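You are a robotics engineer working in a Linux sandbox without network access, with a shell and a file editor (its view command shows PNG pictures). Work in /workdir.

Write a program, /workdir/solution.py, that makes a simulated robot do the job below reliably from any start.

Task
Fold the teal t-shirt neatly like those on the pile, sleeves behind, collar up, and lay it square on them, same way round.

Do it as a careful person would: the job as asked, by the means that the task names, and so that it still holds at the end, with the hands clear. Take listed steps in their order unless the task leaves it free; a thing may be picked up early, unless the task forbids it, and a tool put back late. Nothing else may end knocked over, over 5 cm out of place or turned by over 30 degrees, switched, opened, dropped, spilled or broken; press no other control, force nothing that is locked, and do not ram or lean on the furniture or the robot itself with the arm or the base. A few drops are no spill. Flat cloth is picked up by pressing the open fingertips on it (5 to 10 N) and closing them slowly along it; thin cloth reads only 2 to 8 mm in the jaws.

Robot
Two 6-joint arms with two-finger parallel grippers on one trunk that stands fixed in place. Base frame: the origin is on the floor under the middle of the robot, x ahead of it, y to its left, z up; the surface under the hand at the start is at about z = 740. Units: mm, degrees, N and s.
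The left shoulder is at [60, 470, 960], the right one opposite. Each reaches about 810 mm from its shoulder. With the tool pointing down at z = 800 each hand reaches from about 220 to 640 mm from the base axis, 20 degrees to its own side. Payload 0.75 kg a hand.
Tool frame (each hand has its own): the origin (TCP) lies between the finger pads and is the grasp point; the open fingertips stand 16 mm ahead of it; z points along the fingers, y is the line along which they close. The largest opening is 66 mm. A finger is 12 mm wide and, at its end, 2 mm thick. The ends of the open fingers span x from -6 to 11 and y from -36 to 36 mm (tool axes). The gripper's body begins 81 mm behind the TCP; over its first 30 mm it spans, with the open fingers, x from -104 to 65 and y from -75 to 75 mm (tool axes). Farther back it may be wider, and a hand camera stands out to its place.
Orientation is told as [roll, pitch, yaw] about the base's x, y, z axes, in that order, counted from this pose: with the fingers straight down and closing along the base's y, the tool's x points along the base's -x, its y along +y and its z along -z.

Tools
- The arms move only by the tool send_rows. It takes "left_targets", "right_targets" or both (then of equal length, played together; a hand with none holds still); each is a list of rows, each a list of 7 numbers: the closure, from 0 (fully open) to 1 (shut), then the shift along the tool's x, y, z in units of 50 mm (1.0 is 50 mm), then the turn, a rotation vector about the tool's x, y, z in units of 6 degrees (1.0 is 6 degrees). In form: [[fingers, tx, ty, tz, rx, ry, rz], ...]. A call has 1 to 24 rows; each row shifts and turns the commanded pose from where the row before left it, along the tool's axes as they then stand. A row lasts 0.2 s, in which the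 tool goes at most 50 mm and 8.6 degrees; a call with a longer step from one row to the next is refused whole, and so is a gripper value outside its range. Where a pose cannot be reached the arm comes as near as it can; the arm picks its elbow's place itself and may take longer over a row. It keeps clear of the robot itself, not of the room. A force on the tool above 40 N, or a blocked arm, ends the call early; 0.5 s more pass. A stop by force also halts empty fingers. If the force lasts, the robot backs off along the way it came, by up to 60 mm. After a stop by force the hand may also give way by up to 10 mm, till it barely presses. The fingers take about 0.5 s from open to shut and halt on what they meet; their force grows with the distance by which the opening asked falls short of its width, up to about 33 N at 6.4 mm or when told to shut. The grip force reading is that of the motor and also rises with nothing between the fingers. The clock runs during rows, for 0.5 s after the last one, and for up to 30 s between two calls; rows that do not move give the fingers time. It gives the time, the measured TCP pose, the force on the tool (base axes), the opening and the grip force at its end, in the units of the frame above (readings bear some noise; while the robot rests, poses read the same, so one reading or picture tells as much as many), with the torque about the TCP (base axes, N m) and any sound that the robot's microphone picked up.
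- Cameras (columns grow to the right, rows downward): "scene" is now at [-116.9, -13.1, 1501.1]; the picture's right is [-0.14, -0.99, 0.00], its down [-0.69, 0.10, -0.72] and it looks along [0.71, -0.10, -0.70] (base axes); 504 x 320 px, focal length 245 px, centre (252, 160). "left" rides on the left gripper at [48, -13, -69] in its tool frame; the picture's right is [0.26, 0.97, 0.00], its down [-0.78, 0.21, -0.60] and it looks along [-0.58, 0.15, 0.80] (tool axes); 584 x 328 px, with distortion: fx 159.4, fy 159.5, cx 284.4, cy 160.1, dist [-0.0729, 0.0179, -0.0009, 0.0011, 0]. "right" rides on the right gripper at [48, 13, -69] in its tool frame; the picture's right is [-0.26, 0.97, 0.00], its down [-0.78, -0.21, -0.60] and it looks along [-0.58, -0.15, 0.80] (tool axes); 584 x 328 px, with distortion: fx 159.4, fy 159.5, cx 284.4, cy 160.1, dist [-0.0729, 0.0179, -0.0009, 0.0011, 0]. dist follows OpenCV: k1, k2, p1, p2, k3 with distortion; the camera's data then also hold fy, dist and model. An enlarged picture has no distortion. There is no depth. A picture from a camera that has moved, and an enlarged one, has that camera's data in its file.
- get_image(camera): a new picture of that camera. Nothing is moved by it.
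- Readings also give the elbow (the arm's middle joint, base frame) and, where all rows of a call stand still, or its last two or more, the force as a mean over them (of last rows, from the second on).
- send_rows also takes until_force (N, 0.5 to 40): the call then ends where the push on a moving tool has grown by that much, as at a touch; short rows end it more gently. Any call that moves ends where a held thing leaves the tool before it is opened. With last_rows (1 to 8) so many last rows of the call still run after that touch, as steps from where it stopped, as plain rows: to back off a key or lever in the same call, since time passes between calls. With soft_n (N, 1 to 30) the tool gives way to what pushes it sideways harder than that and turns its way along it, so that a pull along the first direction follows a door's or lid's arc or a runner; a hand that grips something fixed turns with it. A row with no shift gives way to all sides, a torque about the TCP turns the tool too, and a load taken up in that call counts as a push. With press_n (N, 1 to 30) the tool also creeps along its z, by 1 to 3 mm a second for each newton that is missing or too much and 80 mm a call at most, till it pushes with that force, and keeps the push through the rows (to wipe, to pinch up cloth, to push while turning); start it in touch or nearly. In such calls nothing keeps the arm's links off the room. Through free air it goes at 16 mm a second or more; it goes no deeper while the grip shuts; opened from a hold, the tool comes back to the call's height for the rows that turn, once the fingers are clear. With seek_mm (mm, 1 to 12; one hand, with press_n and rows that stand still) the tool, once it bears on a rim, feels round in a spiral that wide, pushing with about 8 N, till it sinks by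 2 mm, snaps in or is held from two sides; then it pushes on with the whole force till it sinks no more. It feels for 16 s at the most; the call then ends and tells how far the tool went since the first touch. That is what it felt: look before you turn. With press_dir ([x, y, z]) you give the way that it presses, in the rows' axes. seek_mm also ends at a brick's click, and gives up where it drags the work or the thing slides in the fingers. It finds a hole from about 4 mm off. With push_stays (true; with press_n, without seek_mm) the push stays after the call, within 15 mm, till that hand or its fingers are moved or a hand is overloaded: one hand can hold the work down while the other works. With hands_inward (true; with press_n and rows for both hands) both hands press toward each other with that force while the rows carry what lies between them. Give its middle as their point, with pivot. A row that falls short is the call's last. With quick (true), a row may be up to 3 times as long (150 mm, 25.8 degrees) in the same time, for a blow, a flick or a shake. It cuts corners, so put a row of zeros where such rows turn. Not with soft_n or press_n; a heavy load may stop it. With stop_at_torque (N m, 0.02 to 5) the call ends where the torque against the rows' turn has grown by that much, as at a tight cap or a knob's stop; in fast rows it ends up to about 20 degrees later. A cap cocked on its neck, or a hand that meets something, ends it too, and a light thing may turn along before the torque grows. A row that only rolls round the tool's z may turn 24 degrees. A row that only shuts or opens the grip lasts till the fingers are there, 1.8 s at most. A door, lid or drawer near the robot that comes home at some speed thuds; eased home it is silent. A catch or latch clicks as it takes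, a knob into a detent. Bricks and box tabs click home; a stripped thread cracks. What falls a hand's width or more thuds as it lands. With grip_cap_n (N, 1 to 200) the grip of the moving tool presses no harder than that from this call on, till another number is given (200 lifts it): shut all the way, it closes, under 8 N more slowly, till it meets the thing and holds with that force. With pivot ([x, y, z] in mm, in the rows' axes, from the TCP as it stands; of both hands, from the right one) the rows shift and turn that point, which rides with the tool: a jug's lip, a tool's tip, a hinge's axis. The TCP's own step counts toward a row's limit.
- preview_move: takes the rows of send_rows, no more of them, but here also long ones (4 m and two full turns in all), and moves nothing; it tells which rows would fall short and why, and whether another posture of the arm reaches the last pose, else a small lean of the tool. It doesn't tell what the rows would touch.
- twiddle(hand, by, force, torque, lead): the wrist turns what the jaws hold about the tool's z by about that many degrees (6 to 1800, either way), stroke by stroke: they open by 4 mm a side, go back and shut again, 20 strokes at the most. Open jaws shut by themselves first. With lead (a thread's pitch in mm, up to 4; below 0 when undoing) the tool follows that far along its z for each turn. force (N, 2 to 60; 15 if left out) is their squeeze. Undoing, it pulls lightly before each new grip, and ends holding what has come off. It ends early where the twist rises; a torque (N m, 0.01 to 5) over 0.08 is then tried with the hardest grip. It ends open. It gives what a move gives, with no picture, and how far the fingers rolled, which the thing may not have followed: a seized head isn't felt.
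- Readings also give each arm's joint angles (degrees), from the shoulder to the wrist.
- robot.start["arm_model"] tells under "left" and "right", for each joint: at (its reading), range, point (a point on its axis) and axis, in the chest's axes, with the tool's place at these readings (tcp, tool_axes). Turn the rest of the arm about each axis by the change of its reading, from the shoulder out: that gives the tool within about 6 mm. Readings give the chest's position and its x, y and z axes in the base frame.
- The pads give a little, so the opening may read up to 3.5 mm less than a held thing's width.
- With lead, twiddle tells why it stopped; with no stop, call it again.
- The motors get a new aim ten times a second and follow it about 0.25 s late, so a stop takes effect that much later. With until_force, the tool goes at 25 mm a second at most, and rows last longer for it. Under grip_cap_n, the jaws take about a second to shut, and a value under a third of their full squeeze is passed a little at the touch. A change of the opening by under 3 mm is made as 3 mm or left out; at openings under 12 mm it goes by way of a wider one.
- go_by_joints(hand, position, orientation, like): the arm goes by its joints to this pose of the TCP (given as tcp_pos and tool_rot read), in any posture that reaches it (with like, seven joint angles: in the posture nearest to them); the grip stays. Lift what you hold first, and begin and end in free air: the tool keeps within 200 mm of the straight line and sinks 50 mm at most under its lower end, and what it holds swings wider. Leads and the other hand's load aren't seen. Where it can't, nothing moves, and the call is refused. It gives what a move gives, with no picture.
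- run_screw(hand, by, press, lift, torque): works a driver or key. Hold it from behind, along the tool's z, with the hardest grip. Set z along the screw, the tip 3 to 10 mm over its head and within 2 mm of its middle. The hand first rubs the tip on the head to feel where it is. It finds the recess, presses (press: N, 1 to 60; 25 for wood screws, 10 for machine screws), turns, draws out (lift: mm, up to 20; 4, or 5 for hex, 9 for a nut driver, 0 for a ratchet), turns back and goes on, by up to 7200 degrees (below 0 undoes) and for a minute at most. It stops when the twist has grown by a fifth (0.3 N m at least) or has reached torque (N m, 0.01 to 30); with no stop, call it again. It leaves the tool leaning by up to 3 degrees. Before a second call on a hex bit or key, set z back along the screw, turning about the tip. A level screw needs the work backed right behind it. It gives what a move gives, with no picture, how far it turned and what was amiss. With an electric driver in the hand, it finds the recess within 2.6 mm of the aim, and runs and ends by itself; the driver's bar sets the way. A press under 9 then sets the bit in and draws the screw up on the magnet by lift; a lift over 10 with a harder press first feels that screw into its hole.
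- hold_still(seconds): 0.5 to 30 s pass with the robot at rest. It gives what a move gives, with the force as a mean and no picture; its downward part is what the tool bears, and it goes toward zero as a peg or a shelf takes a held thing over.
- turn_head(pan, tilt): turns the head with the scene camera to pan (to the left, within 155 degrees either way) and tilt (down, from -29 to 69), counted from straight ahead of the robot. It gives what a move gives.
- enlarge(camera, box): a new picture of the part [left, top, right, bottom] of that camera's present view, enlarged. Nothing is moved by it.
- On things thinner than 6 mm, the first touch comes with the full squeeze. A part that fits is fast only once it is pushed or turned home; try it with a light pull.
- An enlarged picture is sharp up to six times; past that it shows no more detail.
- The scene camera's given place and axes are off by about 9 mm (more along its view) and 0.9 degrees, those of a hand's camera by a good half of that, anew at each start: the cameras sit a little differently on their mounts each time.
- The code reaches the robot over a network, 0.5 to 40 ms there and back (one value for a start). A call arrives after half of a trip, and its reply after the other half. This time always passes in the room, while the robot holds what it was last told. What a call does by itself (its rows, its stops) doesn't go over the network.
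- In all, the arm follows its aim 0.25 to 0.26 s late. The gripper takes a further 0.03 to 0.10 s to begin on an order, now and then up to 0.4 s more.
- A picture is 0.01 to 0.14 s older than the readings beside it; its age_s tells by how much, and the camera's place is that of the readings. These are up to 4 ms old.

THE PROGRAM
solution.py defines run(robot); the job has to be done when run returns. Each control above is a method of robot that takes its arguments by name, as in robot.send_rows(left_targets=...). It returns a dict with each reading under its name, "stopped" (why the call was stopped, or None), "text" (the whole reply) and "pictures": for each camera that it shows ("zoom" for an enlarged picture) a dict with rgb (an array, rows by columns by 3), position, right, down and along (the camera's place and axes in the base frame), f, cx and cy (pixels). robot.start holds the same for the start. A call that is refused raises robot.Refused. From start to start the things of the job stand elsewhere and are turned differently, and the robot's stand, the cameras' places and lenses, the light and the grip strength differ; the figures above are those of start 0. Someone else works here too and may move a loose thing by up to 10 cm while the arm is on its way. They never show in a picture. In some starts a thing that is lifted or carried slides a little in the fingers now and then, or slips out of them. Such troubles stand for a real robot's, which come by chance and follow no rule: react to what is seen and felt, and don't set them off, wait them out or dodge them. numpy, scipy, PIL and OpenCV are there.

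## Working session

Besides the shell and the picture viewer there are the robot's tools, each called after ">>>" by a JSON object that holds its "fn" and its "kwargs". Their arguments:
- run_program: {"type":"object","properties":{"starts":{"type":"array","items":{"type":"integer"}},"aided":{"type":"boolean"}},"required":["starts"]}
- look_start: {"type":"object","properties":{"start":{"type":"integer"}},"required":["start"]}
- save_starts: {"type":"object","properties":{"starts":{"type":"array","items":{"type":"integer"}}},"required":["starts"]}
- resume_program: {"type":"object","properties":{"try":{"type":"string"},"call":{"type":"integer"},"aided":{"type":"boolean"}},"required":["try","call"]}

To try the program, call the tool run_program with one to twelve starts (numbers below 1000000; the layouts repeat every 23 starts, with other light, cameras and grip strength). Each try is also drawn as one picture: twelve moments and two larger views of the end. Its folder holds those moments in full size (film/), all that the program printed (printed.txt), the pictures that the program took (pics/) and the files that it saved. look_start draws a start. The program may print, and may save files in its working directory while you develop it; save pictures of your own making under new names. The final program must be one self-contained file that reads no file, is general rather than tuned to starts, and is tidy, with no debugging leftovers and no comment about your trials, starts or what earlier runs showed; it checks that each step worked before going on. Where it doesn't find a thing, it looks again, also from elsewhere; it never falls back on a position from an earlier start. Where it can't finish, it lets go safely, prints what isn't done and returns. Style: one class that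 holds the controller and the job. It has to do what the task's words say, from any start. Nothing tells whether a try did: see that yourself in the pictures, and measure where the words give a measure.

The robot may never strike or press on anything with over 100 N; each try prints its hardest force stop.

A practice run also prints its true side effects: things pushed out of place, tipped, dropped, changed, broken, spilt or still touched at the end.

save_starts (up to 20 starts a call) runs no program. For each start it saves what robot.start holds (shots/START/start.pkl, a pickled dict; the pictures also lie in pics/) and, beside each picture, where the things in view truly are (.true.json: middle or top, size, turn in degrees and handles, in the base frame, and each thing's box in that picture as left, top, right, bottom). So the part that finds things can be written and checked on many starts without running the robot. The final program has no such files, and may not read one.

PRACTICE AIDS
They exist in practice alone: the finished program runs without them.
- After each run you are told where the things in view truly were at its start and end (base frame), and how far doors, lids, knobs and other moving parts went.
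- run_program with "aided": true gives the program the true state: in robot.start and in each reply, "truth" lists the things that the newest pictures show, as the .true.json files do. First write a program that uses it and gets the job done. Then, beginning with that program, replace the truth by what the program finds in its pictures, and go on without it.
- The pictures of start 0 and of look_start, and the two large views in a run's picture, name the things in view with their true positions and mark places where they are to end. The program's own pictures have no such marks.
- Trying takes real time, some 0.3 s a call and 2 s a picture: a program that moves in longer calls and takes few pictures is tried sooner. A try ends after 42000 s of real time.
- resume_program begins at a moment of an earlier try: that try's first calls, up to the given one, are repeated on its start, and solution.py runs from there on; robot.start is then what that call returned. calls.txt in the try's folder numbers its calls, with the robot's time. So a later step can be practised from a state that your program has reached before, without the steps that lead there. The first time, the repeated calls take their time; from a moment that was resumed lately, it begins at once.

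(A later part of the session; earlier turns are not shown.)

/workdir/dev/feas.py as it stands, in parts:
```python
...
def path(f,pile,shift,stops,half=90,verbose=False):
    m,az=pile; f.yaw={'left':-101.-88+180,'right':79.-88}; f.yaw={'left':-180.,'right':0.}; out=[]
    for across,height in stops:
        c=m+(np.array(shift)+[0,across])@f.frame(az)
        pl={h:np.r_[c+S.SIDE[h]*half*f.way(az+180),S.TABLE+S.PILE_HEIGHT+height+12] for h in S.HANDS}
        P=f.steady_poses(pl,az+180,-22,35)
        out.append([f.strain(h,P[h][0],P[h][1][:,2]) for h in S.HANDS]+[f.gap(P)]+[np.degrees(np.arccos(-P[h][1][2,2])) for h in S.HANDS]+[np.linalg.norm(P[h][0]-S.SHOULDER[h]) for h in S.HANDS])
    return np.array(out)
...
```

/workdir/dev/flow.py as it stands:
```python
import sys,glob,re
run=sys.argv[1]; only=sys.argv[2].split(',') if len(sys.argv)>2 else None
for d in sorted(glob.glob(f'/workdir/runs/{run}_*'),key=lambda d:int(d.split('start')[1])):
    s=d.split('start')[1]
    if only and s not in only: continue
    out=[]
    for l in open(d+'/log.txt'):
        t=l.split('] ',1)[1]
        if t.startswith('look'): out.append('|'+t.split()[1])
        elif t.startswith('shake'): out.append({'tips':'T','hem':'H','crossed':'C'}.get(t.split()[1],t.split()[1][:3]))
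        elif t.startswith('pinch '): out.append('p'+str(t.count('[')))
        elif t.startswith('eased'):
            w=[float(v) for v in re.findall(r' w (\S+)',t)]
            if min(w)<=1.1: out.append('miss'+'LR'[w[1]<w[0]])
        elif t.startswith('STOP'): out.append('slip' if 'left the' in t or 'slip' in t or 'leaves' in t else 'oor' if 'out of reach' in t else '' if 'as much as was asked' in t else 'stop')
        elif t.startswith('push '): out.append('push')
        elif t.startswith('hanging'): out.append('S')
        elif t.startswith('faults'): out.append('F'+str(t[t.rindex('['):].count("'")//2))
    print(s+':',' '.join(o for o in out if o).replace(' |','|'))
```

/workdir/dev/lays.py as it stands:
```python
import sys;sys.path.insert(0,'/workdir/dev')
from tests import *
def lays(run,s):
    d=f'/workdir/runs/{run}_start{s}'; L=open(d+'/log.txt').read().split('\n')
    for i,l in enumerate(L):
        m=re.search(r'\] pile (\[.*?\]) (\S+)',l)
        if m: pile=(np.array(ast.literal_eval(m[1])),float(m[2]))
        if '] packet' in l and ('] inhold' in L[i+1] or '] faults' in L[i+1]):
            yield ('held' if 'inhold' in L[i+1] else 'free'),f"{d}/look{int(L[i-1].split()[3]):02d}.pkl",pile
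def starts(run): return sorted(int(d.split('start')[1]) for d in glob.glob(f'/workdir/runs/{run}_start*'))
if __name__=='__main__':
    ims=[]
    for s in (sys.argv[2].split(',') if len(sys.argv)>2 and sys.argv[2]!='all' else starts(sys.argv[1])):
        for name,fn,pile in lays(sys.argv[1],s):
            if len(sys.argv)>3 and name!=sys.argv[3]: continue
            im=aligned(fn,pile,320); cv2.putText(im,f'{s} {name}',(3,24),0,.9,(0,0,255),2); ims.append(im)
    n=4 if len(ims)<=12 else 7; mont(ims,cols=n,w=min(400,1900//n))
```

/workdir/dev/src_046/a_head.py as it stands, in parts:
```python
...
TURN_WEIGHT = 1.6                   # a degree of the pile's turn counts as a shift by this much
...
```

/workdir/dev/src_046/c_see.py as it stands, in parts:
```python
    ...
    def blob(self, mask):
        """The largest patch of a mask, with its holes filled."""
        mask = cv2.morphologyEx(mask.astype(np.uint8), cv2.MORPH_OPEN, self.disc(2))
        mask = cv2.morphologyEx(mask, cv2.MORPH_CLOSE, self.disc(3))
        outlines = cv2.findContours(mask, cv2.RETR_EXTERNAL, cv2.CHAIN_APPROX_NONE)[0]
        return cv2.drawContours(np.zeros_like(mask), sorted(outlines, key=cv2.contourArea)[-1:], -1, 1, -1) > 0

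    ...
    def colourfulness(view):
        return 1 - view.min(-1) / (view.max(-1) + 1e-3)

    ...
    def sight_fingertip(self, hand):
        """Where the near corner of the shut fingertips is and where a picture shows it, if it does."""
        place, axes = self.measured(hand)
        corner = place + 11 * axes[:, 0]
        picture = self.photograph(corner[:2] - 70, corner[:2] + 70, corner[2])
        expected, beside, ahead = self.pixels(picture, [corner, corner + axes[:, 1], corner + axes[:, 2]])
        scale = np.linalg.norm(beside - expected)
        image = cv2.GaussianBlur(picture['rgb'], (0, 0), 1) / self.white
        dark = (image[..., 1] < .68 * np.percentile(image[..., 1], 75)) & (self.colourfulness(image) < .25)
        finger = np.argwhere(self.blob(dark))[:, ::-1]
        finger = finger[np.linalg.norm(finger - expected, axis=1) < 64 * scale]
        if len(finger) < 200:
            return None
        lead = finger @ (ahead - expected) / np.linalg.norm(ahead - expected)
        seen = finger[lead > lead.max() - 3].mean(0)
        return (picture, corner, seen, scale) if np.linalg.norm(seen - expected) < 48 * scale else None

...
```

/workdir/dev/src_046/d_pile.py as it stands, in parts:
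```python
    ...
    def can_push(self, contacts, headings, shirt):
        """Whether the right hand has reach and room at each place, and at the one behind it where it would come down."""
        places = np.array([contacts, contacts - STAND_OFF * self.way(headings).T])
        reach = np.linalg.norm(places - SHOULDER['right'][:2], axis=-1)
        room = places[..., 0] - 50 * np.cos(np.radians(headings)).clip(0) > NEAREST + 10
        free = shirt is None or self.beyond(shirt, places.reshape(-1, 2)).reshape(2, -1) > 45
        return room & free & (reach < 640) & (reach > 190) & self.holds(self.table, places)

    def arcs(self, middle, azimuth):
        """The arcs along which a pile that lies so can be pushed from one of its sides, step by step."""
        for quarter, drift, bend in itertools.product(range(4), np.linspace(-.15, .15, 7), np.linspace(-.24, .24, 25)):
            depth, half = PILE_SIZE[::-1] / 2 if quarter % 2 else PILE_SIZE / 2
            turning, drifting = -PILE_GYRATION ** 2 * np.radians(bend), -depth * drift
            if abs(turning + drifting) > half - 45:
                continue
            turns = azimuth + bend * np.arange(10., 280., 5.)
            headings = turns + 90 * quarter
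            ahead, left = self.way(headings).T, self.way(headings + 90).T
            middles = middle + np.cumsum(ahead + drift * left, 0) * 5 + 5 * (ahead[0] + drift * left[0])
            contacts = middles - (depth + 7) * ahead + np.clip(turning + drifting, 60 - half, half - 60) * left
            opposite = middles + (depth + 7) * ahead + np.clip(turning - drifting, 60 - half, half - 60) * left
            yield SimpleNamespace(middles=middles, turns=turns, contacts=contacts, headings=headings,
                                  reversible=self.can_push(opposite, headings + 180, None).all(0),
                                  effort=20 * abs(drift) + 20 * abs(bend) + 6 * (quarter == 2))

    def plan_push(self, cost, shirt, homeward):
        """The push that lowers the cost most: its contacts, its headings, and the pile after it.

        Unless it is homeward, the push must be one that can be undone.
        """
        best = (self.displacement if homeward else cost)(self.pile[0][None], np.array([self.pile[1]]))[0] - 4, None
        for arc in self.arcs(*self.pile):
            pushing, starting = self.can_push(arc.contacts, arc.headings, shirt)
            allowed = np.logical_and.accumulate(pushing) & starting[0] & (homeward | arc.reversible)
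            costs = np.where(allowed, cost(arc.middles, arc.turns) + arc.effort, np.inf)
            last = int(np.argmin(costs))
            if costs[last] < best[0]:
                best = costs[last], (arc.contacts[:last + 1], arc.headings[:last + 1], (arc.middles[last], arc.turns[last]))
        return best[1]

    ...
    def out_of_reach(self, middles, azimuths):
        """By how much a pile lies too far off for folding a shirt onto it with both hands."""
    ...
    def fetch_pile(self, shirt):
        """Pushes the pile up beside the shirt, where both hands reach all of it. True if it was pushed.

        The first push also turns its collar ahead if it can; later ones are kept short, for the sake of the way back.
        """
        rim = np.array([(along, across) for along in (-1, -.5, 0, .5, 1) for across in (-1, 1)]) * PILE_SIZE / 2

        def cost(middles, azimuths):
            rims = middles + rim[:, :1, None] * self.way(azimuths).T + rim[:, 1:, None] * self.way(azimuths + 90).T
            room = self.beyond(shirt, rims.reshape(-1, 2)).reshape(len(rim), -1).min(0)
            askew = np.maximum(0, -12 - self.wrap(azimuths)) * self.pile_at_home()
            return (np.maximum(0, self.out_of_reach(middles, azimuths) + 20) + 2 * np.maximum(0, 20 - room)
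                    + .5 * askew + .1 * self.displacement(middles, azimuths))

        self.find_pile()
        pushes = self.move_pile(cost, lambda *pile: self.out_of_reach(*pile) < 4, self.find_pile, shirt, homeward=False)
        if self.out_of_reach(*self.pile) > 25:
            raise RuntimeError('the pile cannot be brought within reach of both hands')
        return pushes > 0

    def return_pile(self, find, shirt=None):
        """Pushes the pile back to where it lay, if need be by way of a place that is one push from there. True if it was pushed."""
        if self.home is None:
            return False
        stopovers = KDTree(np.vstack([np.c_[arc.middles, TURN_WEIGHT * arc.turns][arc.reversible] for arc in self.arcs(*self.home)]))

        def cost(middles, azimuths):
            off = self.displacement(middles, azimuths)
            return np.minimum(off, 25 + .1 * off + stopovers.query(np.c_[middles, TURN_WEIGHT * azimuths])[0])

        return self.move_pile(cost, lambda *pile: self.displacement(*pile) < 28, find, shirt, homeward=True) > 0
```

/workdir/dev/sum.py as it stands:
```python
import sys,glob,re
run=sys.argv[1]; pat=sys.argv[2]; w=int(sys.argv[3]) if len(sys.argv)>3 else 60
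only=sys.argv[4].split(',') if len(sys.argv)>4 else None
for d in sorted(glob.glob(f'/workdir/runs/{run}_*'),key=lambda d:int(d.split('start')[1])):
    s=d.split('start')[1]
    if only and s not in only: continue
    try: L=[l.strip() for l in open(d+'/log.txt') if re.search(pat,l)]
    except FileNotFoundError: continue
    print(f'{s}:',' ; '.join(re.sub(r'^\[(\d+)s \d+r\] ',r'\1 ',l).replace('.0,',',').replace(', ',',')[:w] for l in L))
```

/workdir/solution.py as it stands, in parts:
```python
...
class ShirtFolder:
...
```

```bash
cd /workdir && python3 - <<'E'
import re
p='dev/src/c_see.py'; s=open(p).read()
old="""        dark = (image[..., 1] < .68 * np.percentile(image[..., 1], 75)) & (self.colourfulness(image) < .25)
        finger = np.argwhere(self.blob(dark))[:, ::-1]
        finger = finger[np.linalg.norm(finger - expected, axis=1) < 64 * scale]
"""
new="""        image /= np.percentile(image[..., 1], 75)
        near = cv2.circle(np.zeros(image.shape[:2], np.uint8), np.round(expected).astype(int), int(60 * scale), 1, -1) > 0
        finger = np.argwhere(self.blob(near & (image[..., 1] < .58) & (np.ptp(image, axis=-1) < .14)))[:, ::-1]
"""
assert old in s; open(p,'w').write(s.replace(old,new))
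p='dev/src/d_pile.py'; s=open(p).read()
def rep(a,b):
    global s
    assert s.count(a)==1,a; s=s.replace(a,b)
rep("""            yield SimpleNamespace(middles=middles, turns=turns, contacts=contacts, headings=headings,
                                  reversible=self.can_push(opposite, headings + 180, None).all(0),
""","""            yield SimpleNamespace(middles=middles, turns=turns, contacts=contacts, opposite=opposite, headings=headings,
""")
rep("""            allowed = np.logical_and.accumulate(pushing) & starting[0] & (homeward | arc.reversible)
""","""            reversible = homeward or self.can_push(arc.opposite, arc.headings + 180, None).all(0)
            allowed = np.logical_and.accumulate(pushing) & starting[0] & reversible
""")
rep("""        stopovers = KDTree(np.vstack([np.c_[arc.middles, TURN_WEIGHT * arc.turns][arc.reversible] for arc in self.arcs(*self.home)]))
""","""        places = []
        for arc in self.arcs(*self.home):
            pushing, starting = self.can_push(arc.opposite, arc.headings + 180, shirt)
            places.append(np.c_[arc.middles, TURN_WEIGHT * arc.turns][np.logical_and.accumulate(pushing) & starting])
        stopovers = KDTree(np.vstack(places))
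""")
rep("stopovers.query(np.c_[middles, TURN_WEIGHT * azimuths])[0])","stopovers.query(np.c_[middles, TURN_WEIGHT * azimuths], distance_upper_bound=12)[0])")
rep("if self.out_of_reach(*self.pile) > 25:","if self.out_of_reach(*self.pile) > 40:")
open(p,'w').write(s)
E
sh dev/build.sh; python3 -c "
from scipy.spatial import KDTree; import numpy as np, scipy; print(scipy.__version__, KDTree(np.zeros((0,3))).query(np.ones((2,3)),distance_upper_bound=12))"; nproc; time timeout 550 python3 dev/plan3.py 30 20,10,13,4
```

```text
1064 solution.py
1.16.1 (array([inf, inf]), array([0, 0]))
2
L20 (527,-339,-19) az -29 2+2:25 1+1:14 1+2:28 1+1:27 2+3:5 2+2:16 2+3:9 2+2:21 1+2:15 1+2:15 1+2:9 1+1:33 1+1:26 1+3:16 2+2:20 2+2:15 2+2:15 1+1:12 1+1:16 1+2:22 2+4:12 1+2:18 1+2:18 1+1:12 2+2:24 2+2:8 1+2:20 1+1:22 2+1:25 2+2:13 t0.2
      h159/145(402,-261,-22) h68/75(439,-186,-25) | h-25/130(541,-243,-25) h245/90(490,-332,-20) h-20/30(523,-341,-17)
      h159/145(377,-244,-25) h65/35(408,-213,-24) | h-25/155(504,-336,-56) h37/75(547,-277,-36) h236/60(527,-342,-25)
      h159/145(381,-242,-26) h64/35(396,-206,-29) | h-31/165(527,-313,-69) h-66/40(554,-350,-55) h216/95(478,-421,-35) h57/90(524,-340,-27)
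L10 (534,-300,-11) az -32 1+1:18 1+2:27 1+2:13 1+1:15 1+1:7 1+2:13 1+2:27 1+1:11 1+2:25 1+2:19 1+2:15 2+2:6 1+2:16 1+2:18 2+1:16 1+2:20 2+2:11 1+0:151 1+1:20 1+2:22 2+2:19 1+3:13 2+2:9 1+2:12 1+1:15 1+2:7 1+2:22 1+2:28 1+1:11 2+2:24 t0.2
      h166/125(402,-229,-25) |
L13 (446,-354,-24) az -9 1+2:27 1+1:10 1+1:22 1+1:14 1+2:27 1+1:15 1+1:5 1+1:19 1+1:15 1+1:19 1+2:16 1+1:6 2+1:38 1+1:12 1+1:18 1+1:24 1+1:7 1+2:16 1+1:10 2+2:23 1+2:18 1+1:7 1+1:17 2+1:25 1+1:12 1+1:15 2+1:23 2+2:12 1+2:18 1+1:16 t0.1
L 4 (448,-315,-18) az -8 2+1:13 1+1:13 1+1:27 1+1:25 1+1:14 1+1:15 1+1:10 1+1:15 1+1:13 1+1:12 1+1:17 1+1:10 1+1:22 1+1:14 1+1:18 1+1:12 1+1:11 1+1:18 1+1:13 1+1:20 1+1:26 1+1:7 1+1:10 1+1:6 1+1:16 1+1:6 1+1:20 1+2:23 1+1:18 1+1:37 t0.2
real	0m24.015s
user	0m47.127s
sys	0m0.141s
```

```bash
cd /workdir && grep -n "room = " solution.py; cat > /tmp/t.py <<'E'
import sys;sys.path.insert(0,'/workdir')
import solution as S, numpy as np
f=S.ShirtFolder.__new__(S.ShirtFolder); f.table=np.ones(S.MAP_SHAPE,bool); f.near=S.NEAREST
for pile in ((np.array([402.,-229]),-25.),(np.array([402.,-261]),-22.),(np.array([408.,-213]),-24.)):
    f.pile=pile; f.home=(np.array([534.,-300]),-11.)
    ok={}
    for arc in f.arcs(*f.pile):
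        p,s=f.can_push(arc.contacts,arc.headings,None)
        n=(np.logical_and.accumulate(p)&s[0]).sum()
        ok.setdefault(round(arc.headings[0]/90+.25),[]).append((n,arc.contacts[0].round().tolist()))
    print(pile,{k:(sum(n>0 for n,_ in v),len(v),v[len(v)//2]) for k,v in ok.items()})
E
python3 /tmp/t.py
```

```text
319:        room = cv2.distanceTransform(self.survey_table().astype(np.uint8), cv2.DIST_L2, 5)
393:        room = places[..., 0] - 50 * np.cos(np.radians(headings)).clip(0) > NEAREST + 10
500:            room = self.beyond(shirt, rims.reshape(-1, 2)).reshape(len(rim), -1).min(0)
(array([ 402., -229.]), -25.0) {0: (np.int64(0), 159, (np.int64(0), [301.0, -182.0])), 1: (np.int64(175), 175, (np.int64(54), [363.0, -312.0])), 2: (np.int64(159), 159, (np.int64(54), [503.0, -276.0])), 3: (np.int64(175), 175, (np.int64(54), [441.0, -146.0]))}
(array([ 402., -261.]), -22.0) {0: (np.int64(0), 159, (np.int64(0), [299.0, -219.0])), 1: (np.int64(175), 175, (np.int64(54), [368.0, -346.0])), 2: (np.int64(159), 159, (np.int64(54), [505.0, -303.0])), 3: (np.int64(175), 175, (np.int64(54), [436.0, -176.0]))}
(array([ 408., -213.]), -24.0) {0: (np.int64(18), 159, (np.int64(0), [306.0, -168.0])), 1: (np.int64(175), 175, (np.int64(54), [371.0, -297.0])), 2: (np.int64(159), 159, (np.int64(54), [510.0, -258.0])), 3: (np.int64(175), 175, (np.int64(54), [445.0, -129.0]))}
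```

```bash
cd /workdir && sed -i 's/distance_upper_bound=12/distance_upper_bound=30/' dev/src/d_pile.py && sh dev/build.sh && time timeout 570 python3 dev/plan3.py 60 20,10,13,4,8 | cut -c1-900
```

```text
1064 solution.py
L20 (527,-339,-19) az -30 2+2:25 1+1:14 1+2:28 1+1:27 2+3:5 2+2:16 2+3:9 2+2:21 1+2:15 1+2:15 1+2:9 1+1:33 1+1:26 1+2:14 2+2:7 2+2:16 2+3:9 1+1:12 1+1:16 1+2:22 2+3:8 1+2:19 2+2:12 1+1:12 2+2:24 2+2:8 1+2:20 1+1:22 2+1:25 2+2:13 1+1:14 1+2:10 1+2:15 2+3:20 1+1:23 2+3:17 2+2:23 2+3:16 1+1:16 1+1:26 2+2:12 1+2:21 1+2:9 2+2:9 1+2:9 1+2:11 1+2:10 2+2:20 1+2:11 1+2:16 1+1:17 2+2:14 2+2:11 1+2:13 1+2:23 2+2:18 1+2:10 2+2:18 1+1:31 1+2:12 t0.3
      h159/145(402,-261,-22) h68/75(439,-186,-25) | h-25/130(541,-243,-25) h245/90(490,-332,-20) h-20/30(523,-341,-17)
      h159/145(377,-244,-25) h65/35(408,-213,-24) | h-25/155(504,-336,-56) h37/75(547,-277,-36) h236/60(527,-342,-25)
      h159/145(387,-249,-26) h64/45(404,-203,-26) | h-27/170(521,-330,-51) h41/60(553,-281,-38) h234/60(526,-332,-23)
      h159/145(381,-242,-26) h64/35(396,-206,-29) | h-31/50(443,-231,-47) h-45/130(545,-316,-23) h248/25(528,-347,-18)
      h159/145(384,-250,-23) h67/50(409,-202,-19) | h248/40(392,-241,-29) h59/20(405,-221,-35) h-34/160(539,-329,-28)
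      h159/145(381,-263,-28) h62/55(404,-210,-28) | h-29/170(546,-333,-46) h226/65(491,-392,-24) h67/60(539,-336,-12)
      h159/145(386,-243,-25) h65/40(402,-194,-23) | h245/30(387,-227,-32) h-34/35(417,-260,-45) h-43/130(527,-355,-19)
L10 (534,-300,-11) az -33 1+1:18 1+2:27 1+2:13 1+1:15 1+1:7 1+2:13 1+2:27 1+1:11 1+2:25 1+2:19 1+2:15 2+2:6 1+2:16 1+2:18 2+1:16 1+2:20 2+2:11 1+2:24 1+2:22 2+2:19 1+3:13 2+2:9 1+2:12 1+1:15 1+2:7 1+2:22 1+2:28 1+1:11 2+2:24 1+2:7 1+2:23 1+2:27 1+2:19 2+2:22 2+3:15 1+3:3 2+1:16 2+1:37 2+1:24 1+2:8 1+2:17 1+1:17 2+3:23 2+2:11 2+2:25 2+2:14 1+3:20 2+1:20 2+3:13 1+2:9 1+2:6 2+2:6 2+2:11 1+1:10 1+1:14 2+2:8 2+2:16 2+1:20 2+2:14 1+2:20 t0.3
      h166/125(403,-240,-20) h70/55(421,-174,-15) | h257/125(433,-300,10) h11/15(449,-286,11) h9/85(534,-288,-5)
      h166/125(402,-237,-26) h64/35(411,-199,-27) | h-27/150(517,-309,-35) h57/65(544,-245,-37) h235/60(515,-303,-19)
      h166/125(394,-239,-24) h66/40(406,-198,-25) | h-26/150(530,-301,-40) h53/55(555,-256,-24) h249/45(531,-312,-12)
L13 (446,-354,-24) az -12 1+2:27 1+1:10 1+1:22 1+1:14 1+2:27 1+1:15 1+1:5 1+1:19 1+1:15 1+1:19 1+2:16 1+1:6 2+1:38 1+1:12 1+1:18 1+1:24 1+1:7 1+2:16 1+1:10 2+2:23 1+2:18 1+1:7 1+1:17 2+1:25 1+1:12 1+1:15 2+1:23 2+2:12 1+2:18 1+1:16 1+1:25 2+1:11 1+1:21 1+1:13 1+1:7 1+2:13 2+2:8 1+1:16 1+1:15 1+1:14 1+1:21 1+1:20 1+1:16 1+1:15 2+1:16 2+2:10 1+1:7 3+1:16 1+1:12 1+1:24 1+1:19 1+2:10 2+1:15 1+1:9 1+2:27 1+1:12 1+1:19 1+1:19 1+1:22 1+1:8 t0.2
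L 4 (448,-315,-18) az -14 2+1:13 1+1:13 1+1:27 1+1:25 1+1:14 1+1:15 1+1:10 1+1:15 1+1:13 1+1:12 1+1:17 1+1:10 1+1:22 1+1:14 1+1:18 1+1:12 1+1:11 1+1:18 1+1:13 1+1:20 1+1:26 1+1:7 1+1:10 1+1:6 1+1:16 1+1:6 1+1:20 1+2:23 1+1:18 1+1:37 1+1:15 1+1:19 1+1:19 1+1:10 1+1:27 1+1:27 1+1:6 1+1:16 1+1:18 1+1:6 1+1:11 1+1:8 1+1:9 2+1:8 1+1:17 1+1:16 1+1:14 1+1:17 2+1:9 1+1:11 1+1:7 1+1:14 1+1:9 1+1:19 1+1:17 1+1:7 1+1:27 1+1:15 1+1:17 1+1:33 t0.3
L 8 (426,-383,-10) az -11 1+1:29 1+1:14 1+1:16 1+1:20 1+1:24 1+1:17 1+2:16 1+1:11 1+1:14 1+1:10 1+1:9 1+1:17 1+1:31 1+1:16 1+1:21 1+1:6 1+1:5 2+1:7 1+2:20 1+1:9 1+1:10 1+1:14 1+1:14 1+1:16 2+2:25 1+1:24 1+1:24 1+1:7 1+1:7 1+1:19 1+1:23 1+1:15 2+1:7 1+2:22 1+1:18 2+3:25 1+1:20 1+1:13 1+1:10 1+1:10 1+1:15 1+1:23 2+1:11 1+1:21 1+1:17 1+1:16 1+1:11 1+1:15 1+1:25 1+1:8 1+1:16 1+1:15 1+1:12 1+1:5 2+1:11 1+1:17 1+1:9 1+1:27 1+1:12 1+1:11 t0.1
      h80/240(476,-155,-4) h84/15(484,-135,-12) | h259/255(483,-400,-2) h177/55(406,-403,-2) h86/20(401,-383,-9)
real	1m10.525s
user	2m1.508s
sys	0m0.116s
```

```bash
cd /workdir && cp -r dev/src dev/src_047 && timeout 500 python3 dev/mock2.py 2>&1 | tail -5
```

```text
Not done: the t-shirt could not be folded
Not done: the pile is not back in its place
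None
time 1165.6999999999996 calls 661
8.95380973815918
```

>>> {"fn": "run_program", "kwargs": {"starts": [217,227,215,220,211,207,209,212,214,218,223,225]}}

```text
start 217: the program ran to its end; ended at 224 s after 157 calls; force stops 0; side effects: none; picture: runs/047_start217/film.png
truly, at the start (base frame, mm): teal crew t-shirt middle [557.0, 186.0, 768.0], its own corners (two of the hem, then the upper outer ends) [[498.0, 214.0, 742.0], [511.0, 123.0, 742.0], [537.0, 91.0, 741.0], [527.0, 274.0, 741.0]], the middle of its top edge [652.0, 149.0, 742.0], 21% lying open; folded red crew t-shirt middle [542.0, -304.0, 771.0], turned -103.0 degrees; folded blue crew t-shirt middle [550.0, -317.0, 750.0], turned -105.0 degrees
truly, at the end (base frame, mm): teal crew t-shirt middle [546.0, -298.0, 795.0], its own corners (two of the hem, then the upper outer ends) [[656.0, -281.0, 783.0], [636.0, -311.0, 783.0], [597.0, -244.0, 782.0], [554.0, -338.0, 792.0]], the middle of its top edge [648.0, -335.0, 787.0], 26% lying open; yellow wide-footed mug middle [3.0, 737.0, 772.0], turned 30.0 degrees

start 227: the program ran to its end; ended at 228 s after 162 calls; force stops 0; side effects: none; picture: runs/047_start227/film.png
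truly, at the start (base frame, mm): teal crew t-shirt middle [550.0, 114.0, 768.0], its own corners (two of the hem, then the upper outer ends) [[491.0, 141.0, 742.0], [505.0, 51.0, 742.0], [530.0, 19.0, 741.0], [520.0, 202.0, 741.0]], the middle of its top edge [645.0, 77.0, 742.0], 21% lying open; folded red crew t-shirt middle [531.0, -339.0, 771.0], turned -111.0 degrees; folded blue crew t-shirt middle [537.0, -347.0, 750.0], turned -113.0 degrees
truly, at the end (base frame, mm): teal crew t-shirt middle [534.0, -360.0, 794.0], its own corners (two of the hem, then the upper outer ends) [[631.0, -358.0, 783.0], [617.0, -387.0, 783.0], [585.0, -306.0, 782.0], [543.0, -410.0, 794.0]], the middle of its top edge [639.0, -405.0, 783.0], 27% lying open

start 215: the program ran to its end; ended at 479 s after 323 calls; force stops 0; side effects: none; picture: runs/047_start215/film.png
truly, at the start (base frame, mm): teal crew t-shirt middle [411.0, 115.0, 768.0], its own corners (two of the hem, then the upper outer ends) [[346.0, 117.0, 742.0], [395.0, 39.0, 742.0], [431.0, 20.0, 741.0], [349.0, 184.0, 741.0]], the middle of its top edge [513.0, 119.0, 742.0], 20% lying open; folded red crew t-shirt middle [430.0, -385.0, 771.0], turned -101.0 degrees; folded blue crew t-shirt middle [438.0, -399.0, 750.0], turned -104.0 degrees
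truly, at the end (base frame, mm): teal crew t-shirt middle [437.0, -404.0, 792.0], its own corners (two of the hem, then the upper outer ends) [[550.0, -376.0, 783.0], [522.0, -448.0, 783.0], [458.0, -368.0, 782.0], [477.0, -439.0, 790.0]], the middle of its top edge [549.0, -422.0, 787.0], 30% lying open; folded red crew t-shirt middle [438.0, -410.0, 771.0], turned -99.0 degrees; folded blue crew t-shirt middle [462.0, -403.0, 750.0], turned -101.0 degrees

start 220: the program ran to its end; ended at 195 s after 135 calls; force stops 0; side effects: none; picture: runs/047_start220/film.png
truly, at the start (base frame, mm): teal crew t-shirt middle [439.0, 66.0, 768.0], its own corners (two of the hem, then the upper outer ends) [[384.0, 102.0, 742.0], [385.0, 10.0, 742.0], [406.0, -25.0, 741.0], [422.0, 158.0, 741.0]], the middle of its top edge [528.0, 16.0, 742.0], 20% lying open; folded red crew t-shirt middle [450.0, -357.0, 771.0], turned -115.0 degrees
truly, at the end (base frame, mm): teal crew t-shirt middle [427.0, -364.0, 791.0], its own corners (two of the hem, then the upper outer ends) [[551.0, -370.0, 783.0], [499.0, -425.0, 783.0], [437.0, -341.0, 783.0], [452.0, -413.0, 789.0]], the middle of its top edge [531.0, -397.0, 789.0], 29% lying open; folded red crew t-shirt middle [430.0, -380.0, 771.0], turned -112.0 degrees; folded blue crew t-shirt middle [450.0, -363.0, 750.0], turned -114.0 degrees

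start 211: the program ran to its end; ended at 187 s after 133 calls; force stops 0; side effects: none; picture: runs/047_start211/film.png
truly, at the start (base frame, mm): teal crew t-shirt middle [335.0, 49.0, 768.0], its own corners (two of the hem, then the upper outer ends) [[272.0, 66.0, 742.0], [301.0, -21.0, 742.0], [332.0, -48.0, 741.0], [290.0, 131.0, 741.0]], the middle of its top edge [435.0, 30.0, 742.0], 21% lying open; folded red crew t-shirt middle [453.0, -315.0, 771.0], turned -110.0 degrees; folded blue crew t-shirt middle [458.0, -323.0, 750.0], turned -113.0 degrees
truly, at the end (base frame, mm): teal crew t-shirt middle [434.0, -325.0, 792.0], its own corners (two of the hem, then the upper outer ends) [[548.0, -320.0, 783.0], [523.0, -387.0, 783.0], [481.0, -287.0, 783.0], [450.0, -371.0, 791.0]], the middle of its top edge [538.0, -362.0, 789.0], 28% lying open; folded red crew t-shirt middle [430.0, -323.0, 771.0], turned -112.0 degrees

start 207: the program ran to its end; ended at 188 s after 134 calls; force stops 0; side effects: none; picture: runs/047_start207/film.png
truly, at the start (base frame, mm): teal crew t-shirt middle [446.0, 159.0, 768.0], its own corners (two of the hem, then the upper outer ends) [[381.0, 168.0, 742.0], [421.0, 85.0, 742.0], [455.0, 63.0, 741.0], [391.0, 234.0, 741.0]], the middle of its top edge [547.0, 152.0, 742.0], 21% lying open; folded red crew t-shirt middle [342.0, -359.0, 771.0], turned -90.0 degrees; folded blue crew t-shirt middle [353.0, -367.0, 750.0], turned -92.0 degrees
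truly, at the end (base frame, mm): teal crew t-shirt middle [342.0, -355.0, 793.0], its own corners (two of the hem, then the upper outer ends) [[457.0, -303.0, 783.0], [418.0, -353.0, 783.0], [365.0, -302.0, 783.0], [368.0, -389.0, 791.0]], the middle of its top edge [453.0, -359.0, 787.0], 28% lying open; folded red crew t-shirt middle [351.0, -361.0, 771.0], turned -89.0 degrees; folded blue crew t-shirt middle [362.0, -364.0, 750.0], turned -91.0 degrees

start 209: the program ran to its end; ended at 153 s after 103 calls; force stops 0; side effects: none; picture: runs/047_start209/film.png
truly, at the start (base frame, mm): teal crew t-shirt middle [351.0, 133.0, 768.0], its own corners (two of the hem, then the upper outer ends) [[290.0, 159.0, 742.0], [308.0, 68.0, 742.0], [335.0, 38.0, 741.0], [317.0, 220.0, 741.0]], the middle of its top edge [447.0, 101.0, 742.0], 20% lying open; folded red crew t-shirt middle [332.0, -241.0, 771.0], turned -121.0 degrees; folded blue crew t-shirt middle [335.0, -249.0, 750.0], turned -124.0 degrees
truly, at the end (base frame, mm): teal crew t-shirt middle [329.0, -241.0, 792.0], its own corners (two of the hem, then the upper outer ends) [[432.0, -275.0, 783.0], [389.0, -316.0, 783.0], [378.0, -228.0, 783.0], [332.0, -299.0, 793.0]], the middle of its top edge [426.0, -301.0, 783.0], 29% lying open

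start 212: the program ran to its end; ended at 200 s after 138 calls; force stops 0; side effects: none; picture: runs/047_start212/film.png
truly, at the start (base frame, mm): teal crew t-shirt middle [416.0, 44.0, 768.0], its own corners (two of the hem, then the upper outer ends) [[351.0, 49.0, 742.0], [397.0, -31.0, 742.0], [432.0, -51.0, 741.0], [357.0, 116.0, 741.0]], the middle of its top edge [518.0, 44.0, 742.0], 21% lying open; folded red crew t-shirt middle [360.0, -413.0, 771.0], turned -90.0 degrees; folded blue crew t-shirt middle [371.0, -422.0, 750.0], turned -93.0 degrees
truly, at the end (base frame, mm): teal crew t-shirt middle [345.0, -424.0, 793.0], its own corners (two of the hem, then the upper outer ends) [[463.0, -375.0, 783.0], [415.0, -428.0, 783.0], [367.0, -374.0, 783.0], [379.0, -463.0, 791.0]], the middle of its top edge [460.0, -442.0, 783.0], 28% lying open; folded red crew t-shirt middle [356.0, -419.0, 771.0], turned -97.0 degrees; folded blue crew t-shirt middle [366.0, -431.0, 750.0], turned -100.0 degrees

start 214: the program ran to its end; ended at 150 s after 101 calls; force stops 0; side effects: none; picture: runs/047_start214/film.png
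truly, at the start (base frame, mm): teal crew t-shirt middle [454.0, 164.0, 768.0], its own corners (two of the hem, then the upper outer ends) [[394.0, 190.0, 742.0], [410.0, 100.0, 742.0], [436.0, 69.0, 741.0], [422.0, 251.0, 741.0]], the middle of its top edge [550.0, 129.0, 742.0], 21% lying open; folded red crew t-shirt middle [369.0, -194.0, 771.0], turned -104.0 degrees; folded blue crew t-shirt middle [377.0, -206.0, 750.0], turned -106.0 degrees
truly, at the end (base frame, mm): teal crew t-shirt middle [353.0, -189.0, 793.0], its own corners (two of the hem, then the upper outer ends) [[453.0, -198.0, 783.0], [426.0, -226.0, 783.0], [353.0, -151.0, 787.0], [389.0, -242.0, 791.0]], the middle of its top edge [465.0, -229.0, 783.0], 29% lying open

start 218: the program ran to its end; ended at 146 s after 101 calls; force stops 0; side effects: none; picture: runs/047_start218/film.png
truly, at the start (base frame, mm): teal crew t-shirt middle [396.0, 158.0, 768.0], its own corners (two of the hem, then the upper outer ends) [[336.0, 185.0, 742.0], [351.0, 95.0, 742.0], [377.0, 63.0, 741.0], [365.0, 246.0, 741.0]], the middle of its top edge [491.0, 122.0, 742.0], 20% lying open; folded red crew t-shirt middle [431.0, -178.0, 771.0], turned -102.0 degrees; folded blue crew t-shirt middle [439.0, -191.0, 750.0], turned -104.0 degrees
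truly, at the end (base frame, mm): teal crew t-shirt middle [433.0, -171.0, 793.0], its own corners (two of the hem, then the upper outer ends) [[540.0, -172.0, 783.0], [528.0, -242.0, 783.0], [474.0, -150.0, 782.0], [457.0, -217.0, 791.0]], the middle of its top edge [538.0, -189.0, 788.0], 28% lying open

start 223: the program ran to its end; ended at 196 s after 134 calls; force stops 0; side effects: none; picture: runs/047_start223/film.png
truly, at the start (base frame, mm): teal crew t-shirt middle [408.0, 39.0, 768.0], its own corners (two of the hem, then the upper outer ends) [[343.0, 39.0, 742.0], [395.0, -37.0, 742.0], [431.0, -55.0, 741.0], [343.0, 106.0, 741.0]], the middle of its top edge [510.0, 47.0, 742.0], 20% lying open; folded red crew t-shirt middle [383.0, -327.0, 771.0], turned -63.0 degrees; folded blue crew t-shirt middle [396.0, -332.0, 750.0], turned -65.0 degrees
truly, at the end (base frame, mm): teal crew t-shirt middle [399.0, -305.0, 793.0], its own corners (two of the hem, then the upper outer ends) [[471.0, -226.0, 783.0], [489.0, -274.0, 783.0], [419.0, -239.0, 783.0], [435.0, -332.0, 790.0]], the middle of its top edge [488.0, -240.0, 779.0], 28% lying open; folded red crew t-shirt middle [396.0, -312.0, 771.0], turned -57.0 degrees

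start 225: the program ran to its end; ended at 362 s after 233 calls; force stops 0; side effects: none; picture: runs/047_start225/film.png
truly, at the start (base frame, mm): teal crew t-shirt middle [461.0, 157.0, 768.0], its own corners (two of the hem, then the upper outer ends) [[396.0, 159.0, 742.0], [445.0, 81.0, 742.0], [481.0, 62.0, 741.0], [399.0, 226.0, 741.0]], the middle of its top edge [563.0, 161.0, 742.0], 21% lying open; folded red crew t-shirt middle [426.0, -256.0, 771.0], turned -82.0 degrees; folded blue crew t-shirt middle [440.0, -258.0, 750.0], turned -85.0 degrees
truly, at the end (base frame, mm): teal crew t-shirt middle [432.0, -255.0, 794.0], its own corners (two of the hem, then the upper outer ends) [[520.0, -221.0, 783.0], [519.0, -251.0, 783.0], [443.0, -202.0, 783.0], [460.0, -281.0, 799.0]], the middle of its top edge [543.0, -231.0, 786.0], 28% lying open
```

```bash
cd /workdir; cat runs/047_start*/printed.txt; python3 dev/flow.py 047; python3 dev/sum.py 047 'faults|mount' 260; python3 dev/lays.py 047 all free
```

```text
207: |1 T p2|2 H p2|3 p2 oor|4 push|5 p2 S|6|7 F0 push|8
209: |1 T p2|2 H p2|3 p2 oor|4 p2 S|5|6 F0
211: |1 T p2|2 H p2|3 p2 oor|4 push|5 p2 S|6|7 F0 push|8
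212: |1 T p2|2 H p2|3 p2 oor|4 push|5 p2 S|6|7 F0 push|8
214: |1 T p2|2 H p2|3 p2 oor|4 p2 S|5|6 F0
215: |1 T p2|2 H p2|3 p2 oor|4 push|5 p2 S|6|7 F1 push|8|9|10 p1|11 T p2|12 T p2|13 sle p2|14 H p2|15 p2 oor|16 push|17 p2 S|18|19|20 F0 push|21
217: |1 p1 missR|2 T p2|3 H p2|4 p2 oor|5 push|6 p2 S|7|8 F0 push|9 push|10
218: |1 T p2|2 H p2|3 p2 oor|4 p2 S|5|6 F0
220: |1 T p2|2 H p2|3 p2 oor|4 push|5 p2 S|6|7 F0 push|8
223: |1 T p2|2 H p2|3 p2 oor|4 push|5 p2 S|6|7 F0 push|8
225: |1 T p2|2 H p2|3 p2 oor|4 T p2|5 H p2|6 sle p2|7 H p2|8 p2 oor|9 push|10 p2 S|11|12|13 F0 push|14
227: |1 T p2|2 H p2|3 p2 oor|4 push push|5 p2 S|6|7|8 F0 push|9 push|10
207: 12 mount [-1.2,0.1,0.4,0.1,-3.4,2.8] res [-0,0.3,-0.8,-0.8,0.5,-0.1,-0.5,-0.2,0.8,-0.3,-0.1,0.3] ; 169 faults [220.4,189.5] edges [[-3.5,7.4],[-6.9,5.6]] fill 90.2 out 7.2 wr 19.600000381469727 print 4472 [-25.1,-2.2] []
209: 11 mount [1,0.3,0.1,-1.8,3.3,-5.5] res [0.1,0.7,0.7,0.4,-0.8,-0.2,0.8,-0.1,-3.9,-0.1,1.4,0.1] ; 153 faults [213,192.2] edges [[10,-6.4],[-9.8,1.3]] fill 93.7 out 3.6 wr 18.899999618530273 print 4254 [-22.6,6.8] []
211: 11 mount [-0.2,1,-0.2,-2.4,-0.8,-0.9] res [-0.9,-0.5,0.5,0.1,0.1,-0.4,-0.4,-0.5,1.2,0.2,-1.1,0.9] ; 167 faults [227.3,189.9] edges [[14.7,3.4],[10.6,5.9]] fill 89.8 out 4.4 wr 16.200000762939453 print 4516 [-32,-2.0] []
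212: 11 mount [0.1,1.4,0.4,-4.6,0.1,5.7] res [3.7,0.5,-1,-0,-0.1,0.6,-0.3,-0.3,-3.6,-0.5,0.6,-0.2] ; 178 faults [235.6,187.9] edges [[-10,-4.1],[-1.4,-4.4]] fill 86.6 out 13.8 wr 21.600000381469727 print 4218 [-18.5,-2.4] []
214: 12 mount [0.3,-0.3,-0.1,1,0.8,16.7] res [0.4,-0.4,-0.8,-0.1,1.2,0.2,-1,0.1,1.5,0.4,-0.8,-0.1] ; 150 faults [224.2,191.1] edges [[-10.9,0.6],[-10.3,2.7]] fill 91.3 out 7.6 wr 21.0 print 4850 [-20.9,7.0] []
215: 11 mount [0.2,-0.6,-0,0.8,0.9,0.8] res [2.2,1.2,0.5,-0.2,-0.3,-0.4,0.1,0.4,-2,-1.9,-0.1,0.9] ; 179 faults [228.5,212.3] edges [[0,-6.7],[0.8,14.1]] fill 87.0 out 4.9 wr 18.399999618530273 print 4271 [-33.1,6.7] ['its size is not that of the pile'] ; 458 faults [227.8,199.1] edges [[8.4,0.0],[7.8,10.1]] fill 89.3 out 4.0 wr 18.0 print 4242 [-32.9,-3.4] []
217: 12 mount [0.1,0.1,0.1,-2.5,-0.3,5.8] res [0.9,-0,1.6,-1.5,1,-0.1,-3.1,0.7,1.2,-0.4,-4.6,1.0] ; 192 faults [217,179.0] edges [[9.6,-1.5],[5.6,-8.9]] fill 88.1 out 3.3 wr 22.899999618530273 print 3652 [-31.3,-3.0] []
218: 11 mount [-0.3,-0.4,-0.3,2.5,-1.5,8.1] res [-0.3,-1.1,-0.7,-0.5,1.5,-0.2,-1.2,0.1,3.6,0.5,-1.2,0.7] ; 146 faults [212.2,194.8] edges [[15.7,1.7],[-1.5,7.9]] fill 91.8 out 3.5 wr 17.399999618530273 print 4408 [-33.8,9.7] []
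220: 11 mount [-1,0.2,-0.5,-1.8,-3.6,19.2] res [3.1,-0.3,-1.2,0.1,0.7,-0.1,-0.4,0.6,-2,-1.2,-0,0.1] ; 174 faults [219.1,194.4] edges [[9.9,2.6],[-3.6,11.6]] fill 91.5 out 3.0 wr 18.399999618530273 print 3834 [-35.8,6.5] []
223: 11 mount [0.5,-0.8,0.2,3.4,2.2,-1.4] res [-1.7,-0.4,0.4,-0.5,0.4,-0.1,-0.2,-0.6,2.3,1.6,-0.2,0.6] ; 175 faults [219.4,180.8] edges [[15.3,5.1],[4.6,3.3]] fill 91.5 out 4.3 wr 22.399999618530273 print 4460 [-24.7,-0.3] []
225: 11 mount [0.6,0.1,0.5,0.3,2,1.7] res [-1.1,0.4,-0.9,-0.3,0.7,0.7,-0.2,-0.4,1.3,-0,0.2,0.0] ; 344 faults [224,185.4] edges [[6.9,-0.2],[1.8,-3.0]] fill 91.1 out 3.2 wr 15.300000190734863 print 4423 [-25.5,-2.2] []
227: 11 mount [-0.2,0,1.2,-1.3,-1,-0.0] res [-1.3,0.3,2.1,-1,1.3,0.2,-1.5,-0.5,1.7,0.3,-3,0.3] ; 194 faults [226.4,171.2] edges [[9.9,5.0],[8.7,-9.9]] fill 89.0 out 2.3 wr 23.200000762939453 print 3980 [-27.7,-9.5] []
```

View /workdir/pics/a.png

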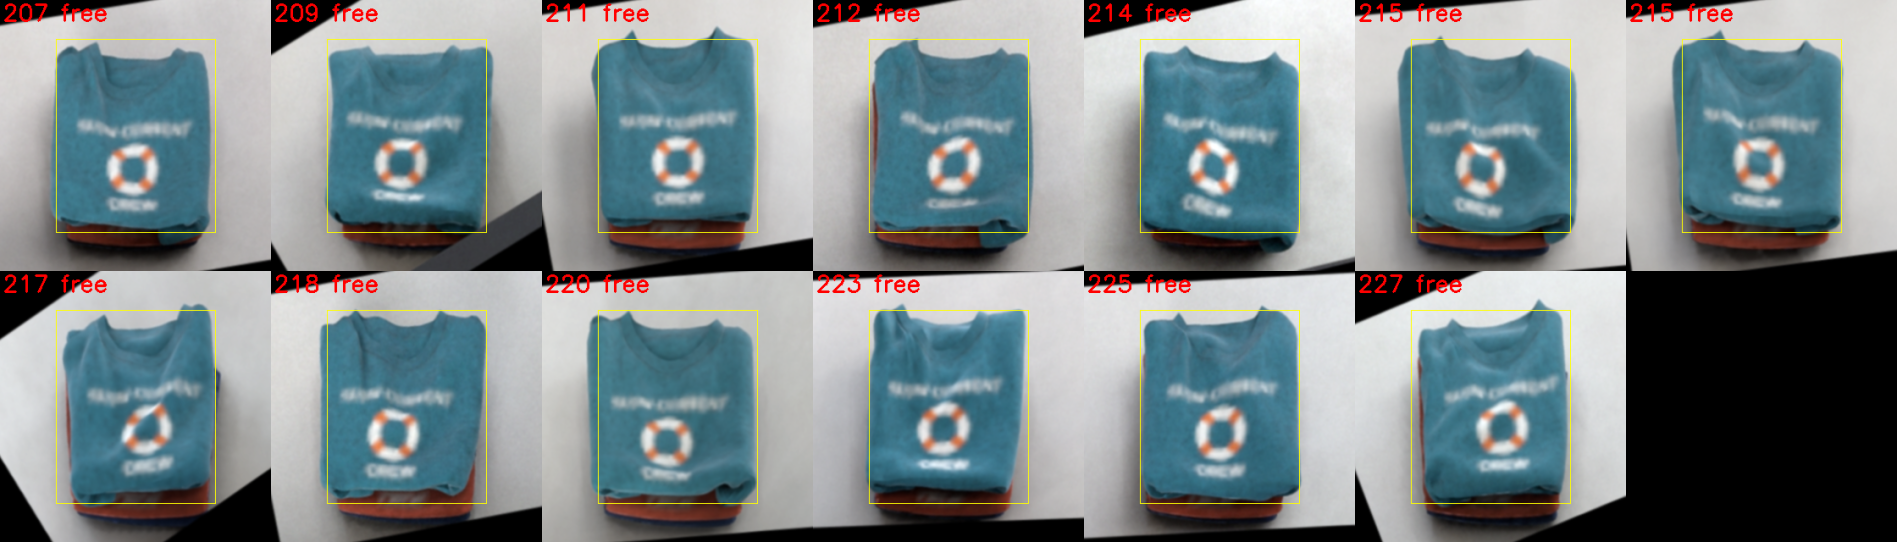

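```bash
cd /workdir && ls runs/047_start227 runs/047_start227/film; python3 -c "
import cv2,glob
for f in sorted(glob.glob('runs/047_start227/film/*'))+['runs/047_start227/film.png']: print(f,cv2.imread(f).shape if f.endswith(('png','jpg')) else '')"
```

```text
runs/047_start227:
calls.txt
film
film.png
log.txt
look01.pkl
look02.pkl
look03.pkl
look04.pkl
look05.pkl
look06.pkl
look07.pkl
look08.pkl
look09.pkl
look10.pkl
pics
printed.txt
solution.py

runs/047_start227/film:
00_0s.png
01_16s.png
02_22s.png
03_48s.png
04_70s.png
05_89s.png
06_107s.png
07_125s.png
08_139s.png
09_172s.png
10_205s.png
11_228s.png
runs/047_start227/film/00_0s.png (400, 640, 3)
runs/047_start227/film/01_16s.png (400, 640, 3)
runs/047_start227/film/02_22s.png (400, 640, 3)
runs/047_start227/film/03_48s.png (400, 640, 3)
runs/047_start227/film/04_70s.png (400, 640, 3)
runs/047_start227/film/05_89s.png (400, 640, 3)
runs/047_start227/film/06_107s.png (400, 640, 3)
runs/047_start227/film/07_125s.png (400, 640, 3)
runs/047_start227/film/08_139s.png (400, 640, 3)
runs/047_start227/film/09_172s.png (400, 640, 3)
runs/047_start227/film/10_205s.png (400, 640, 3)
runs/047_start227/film/11_228s.png (400, 640, 3)
runs/047_start227/film.png (1000, 1280, 3)
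```

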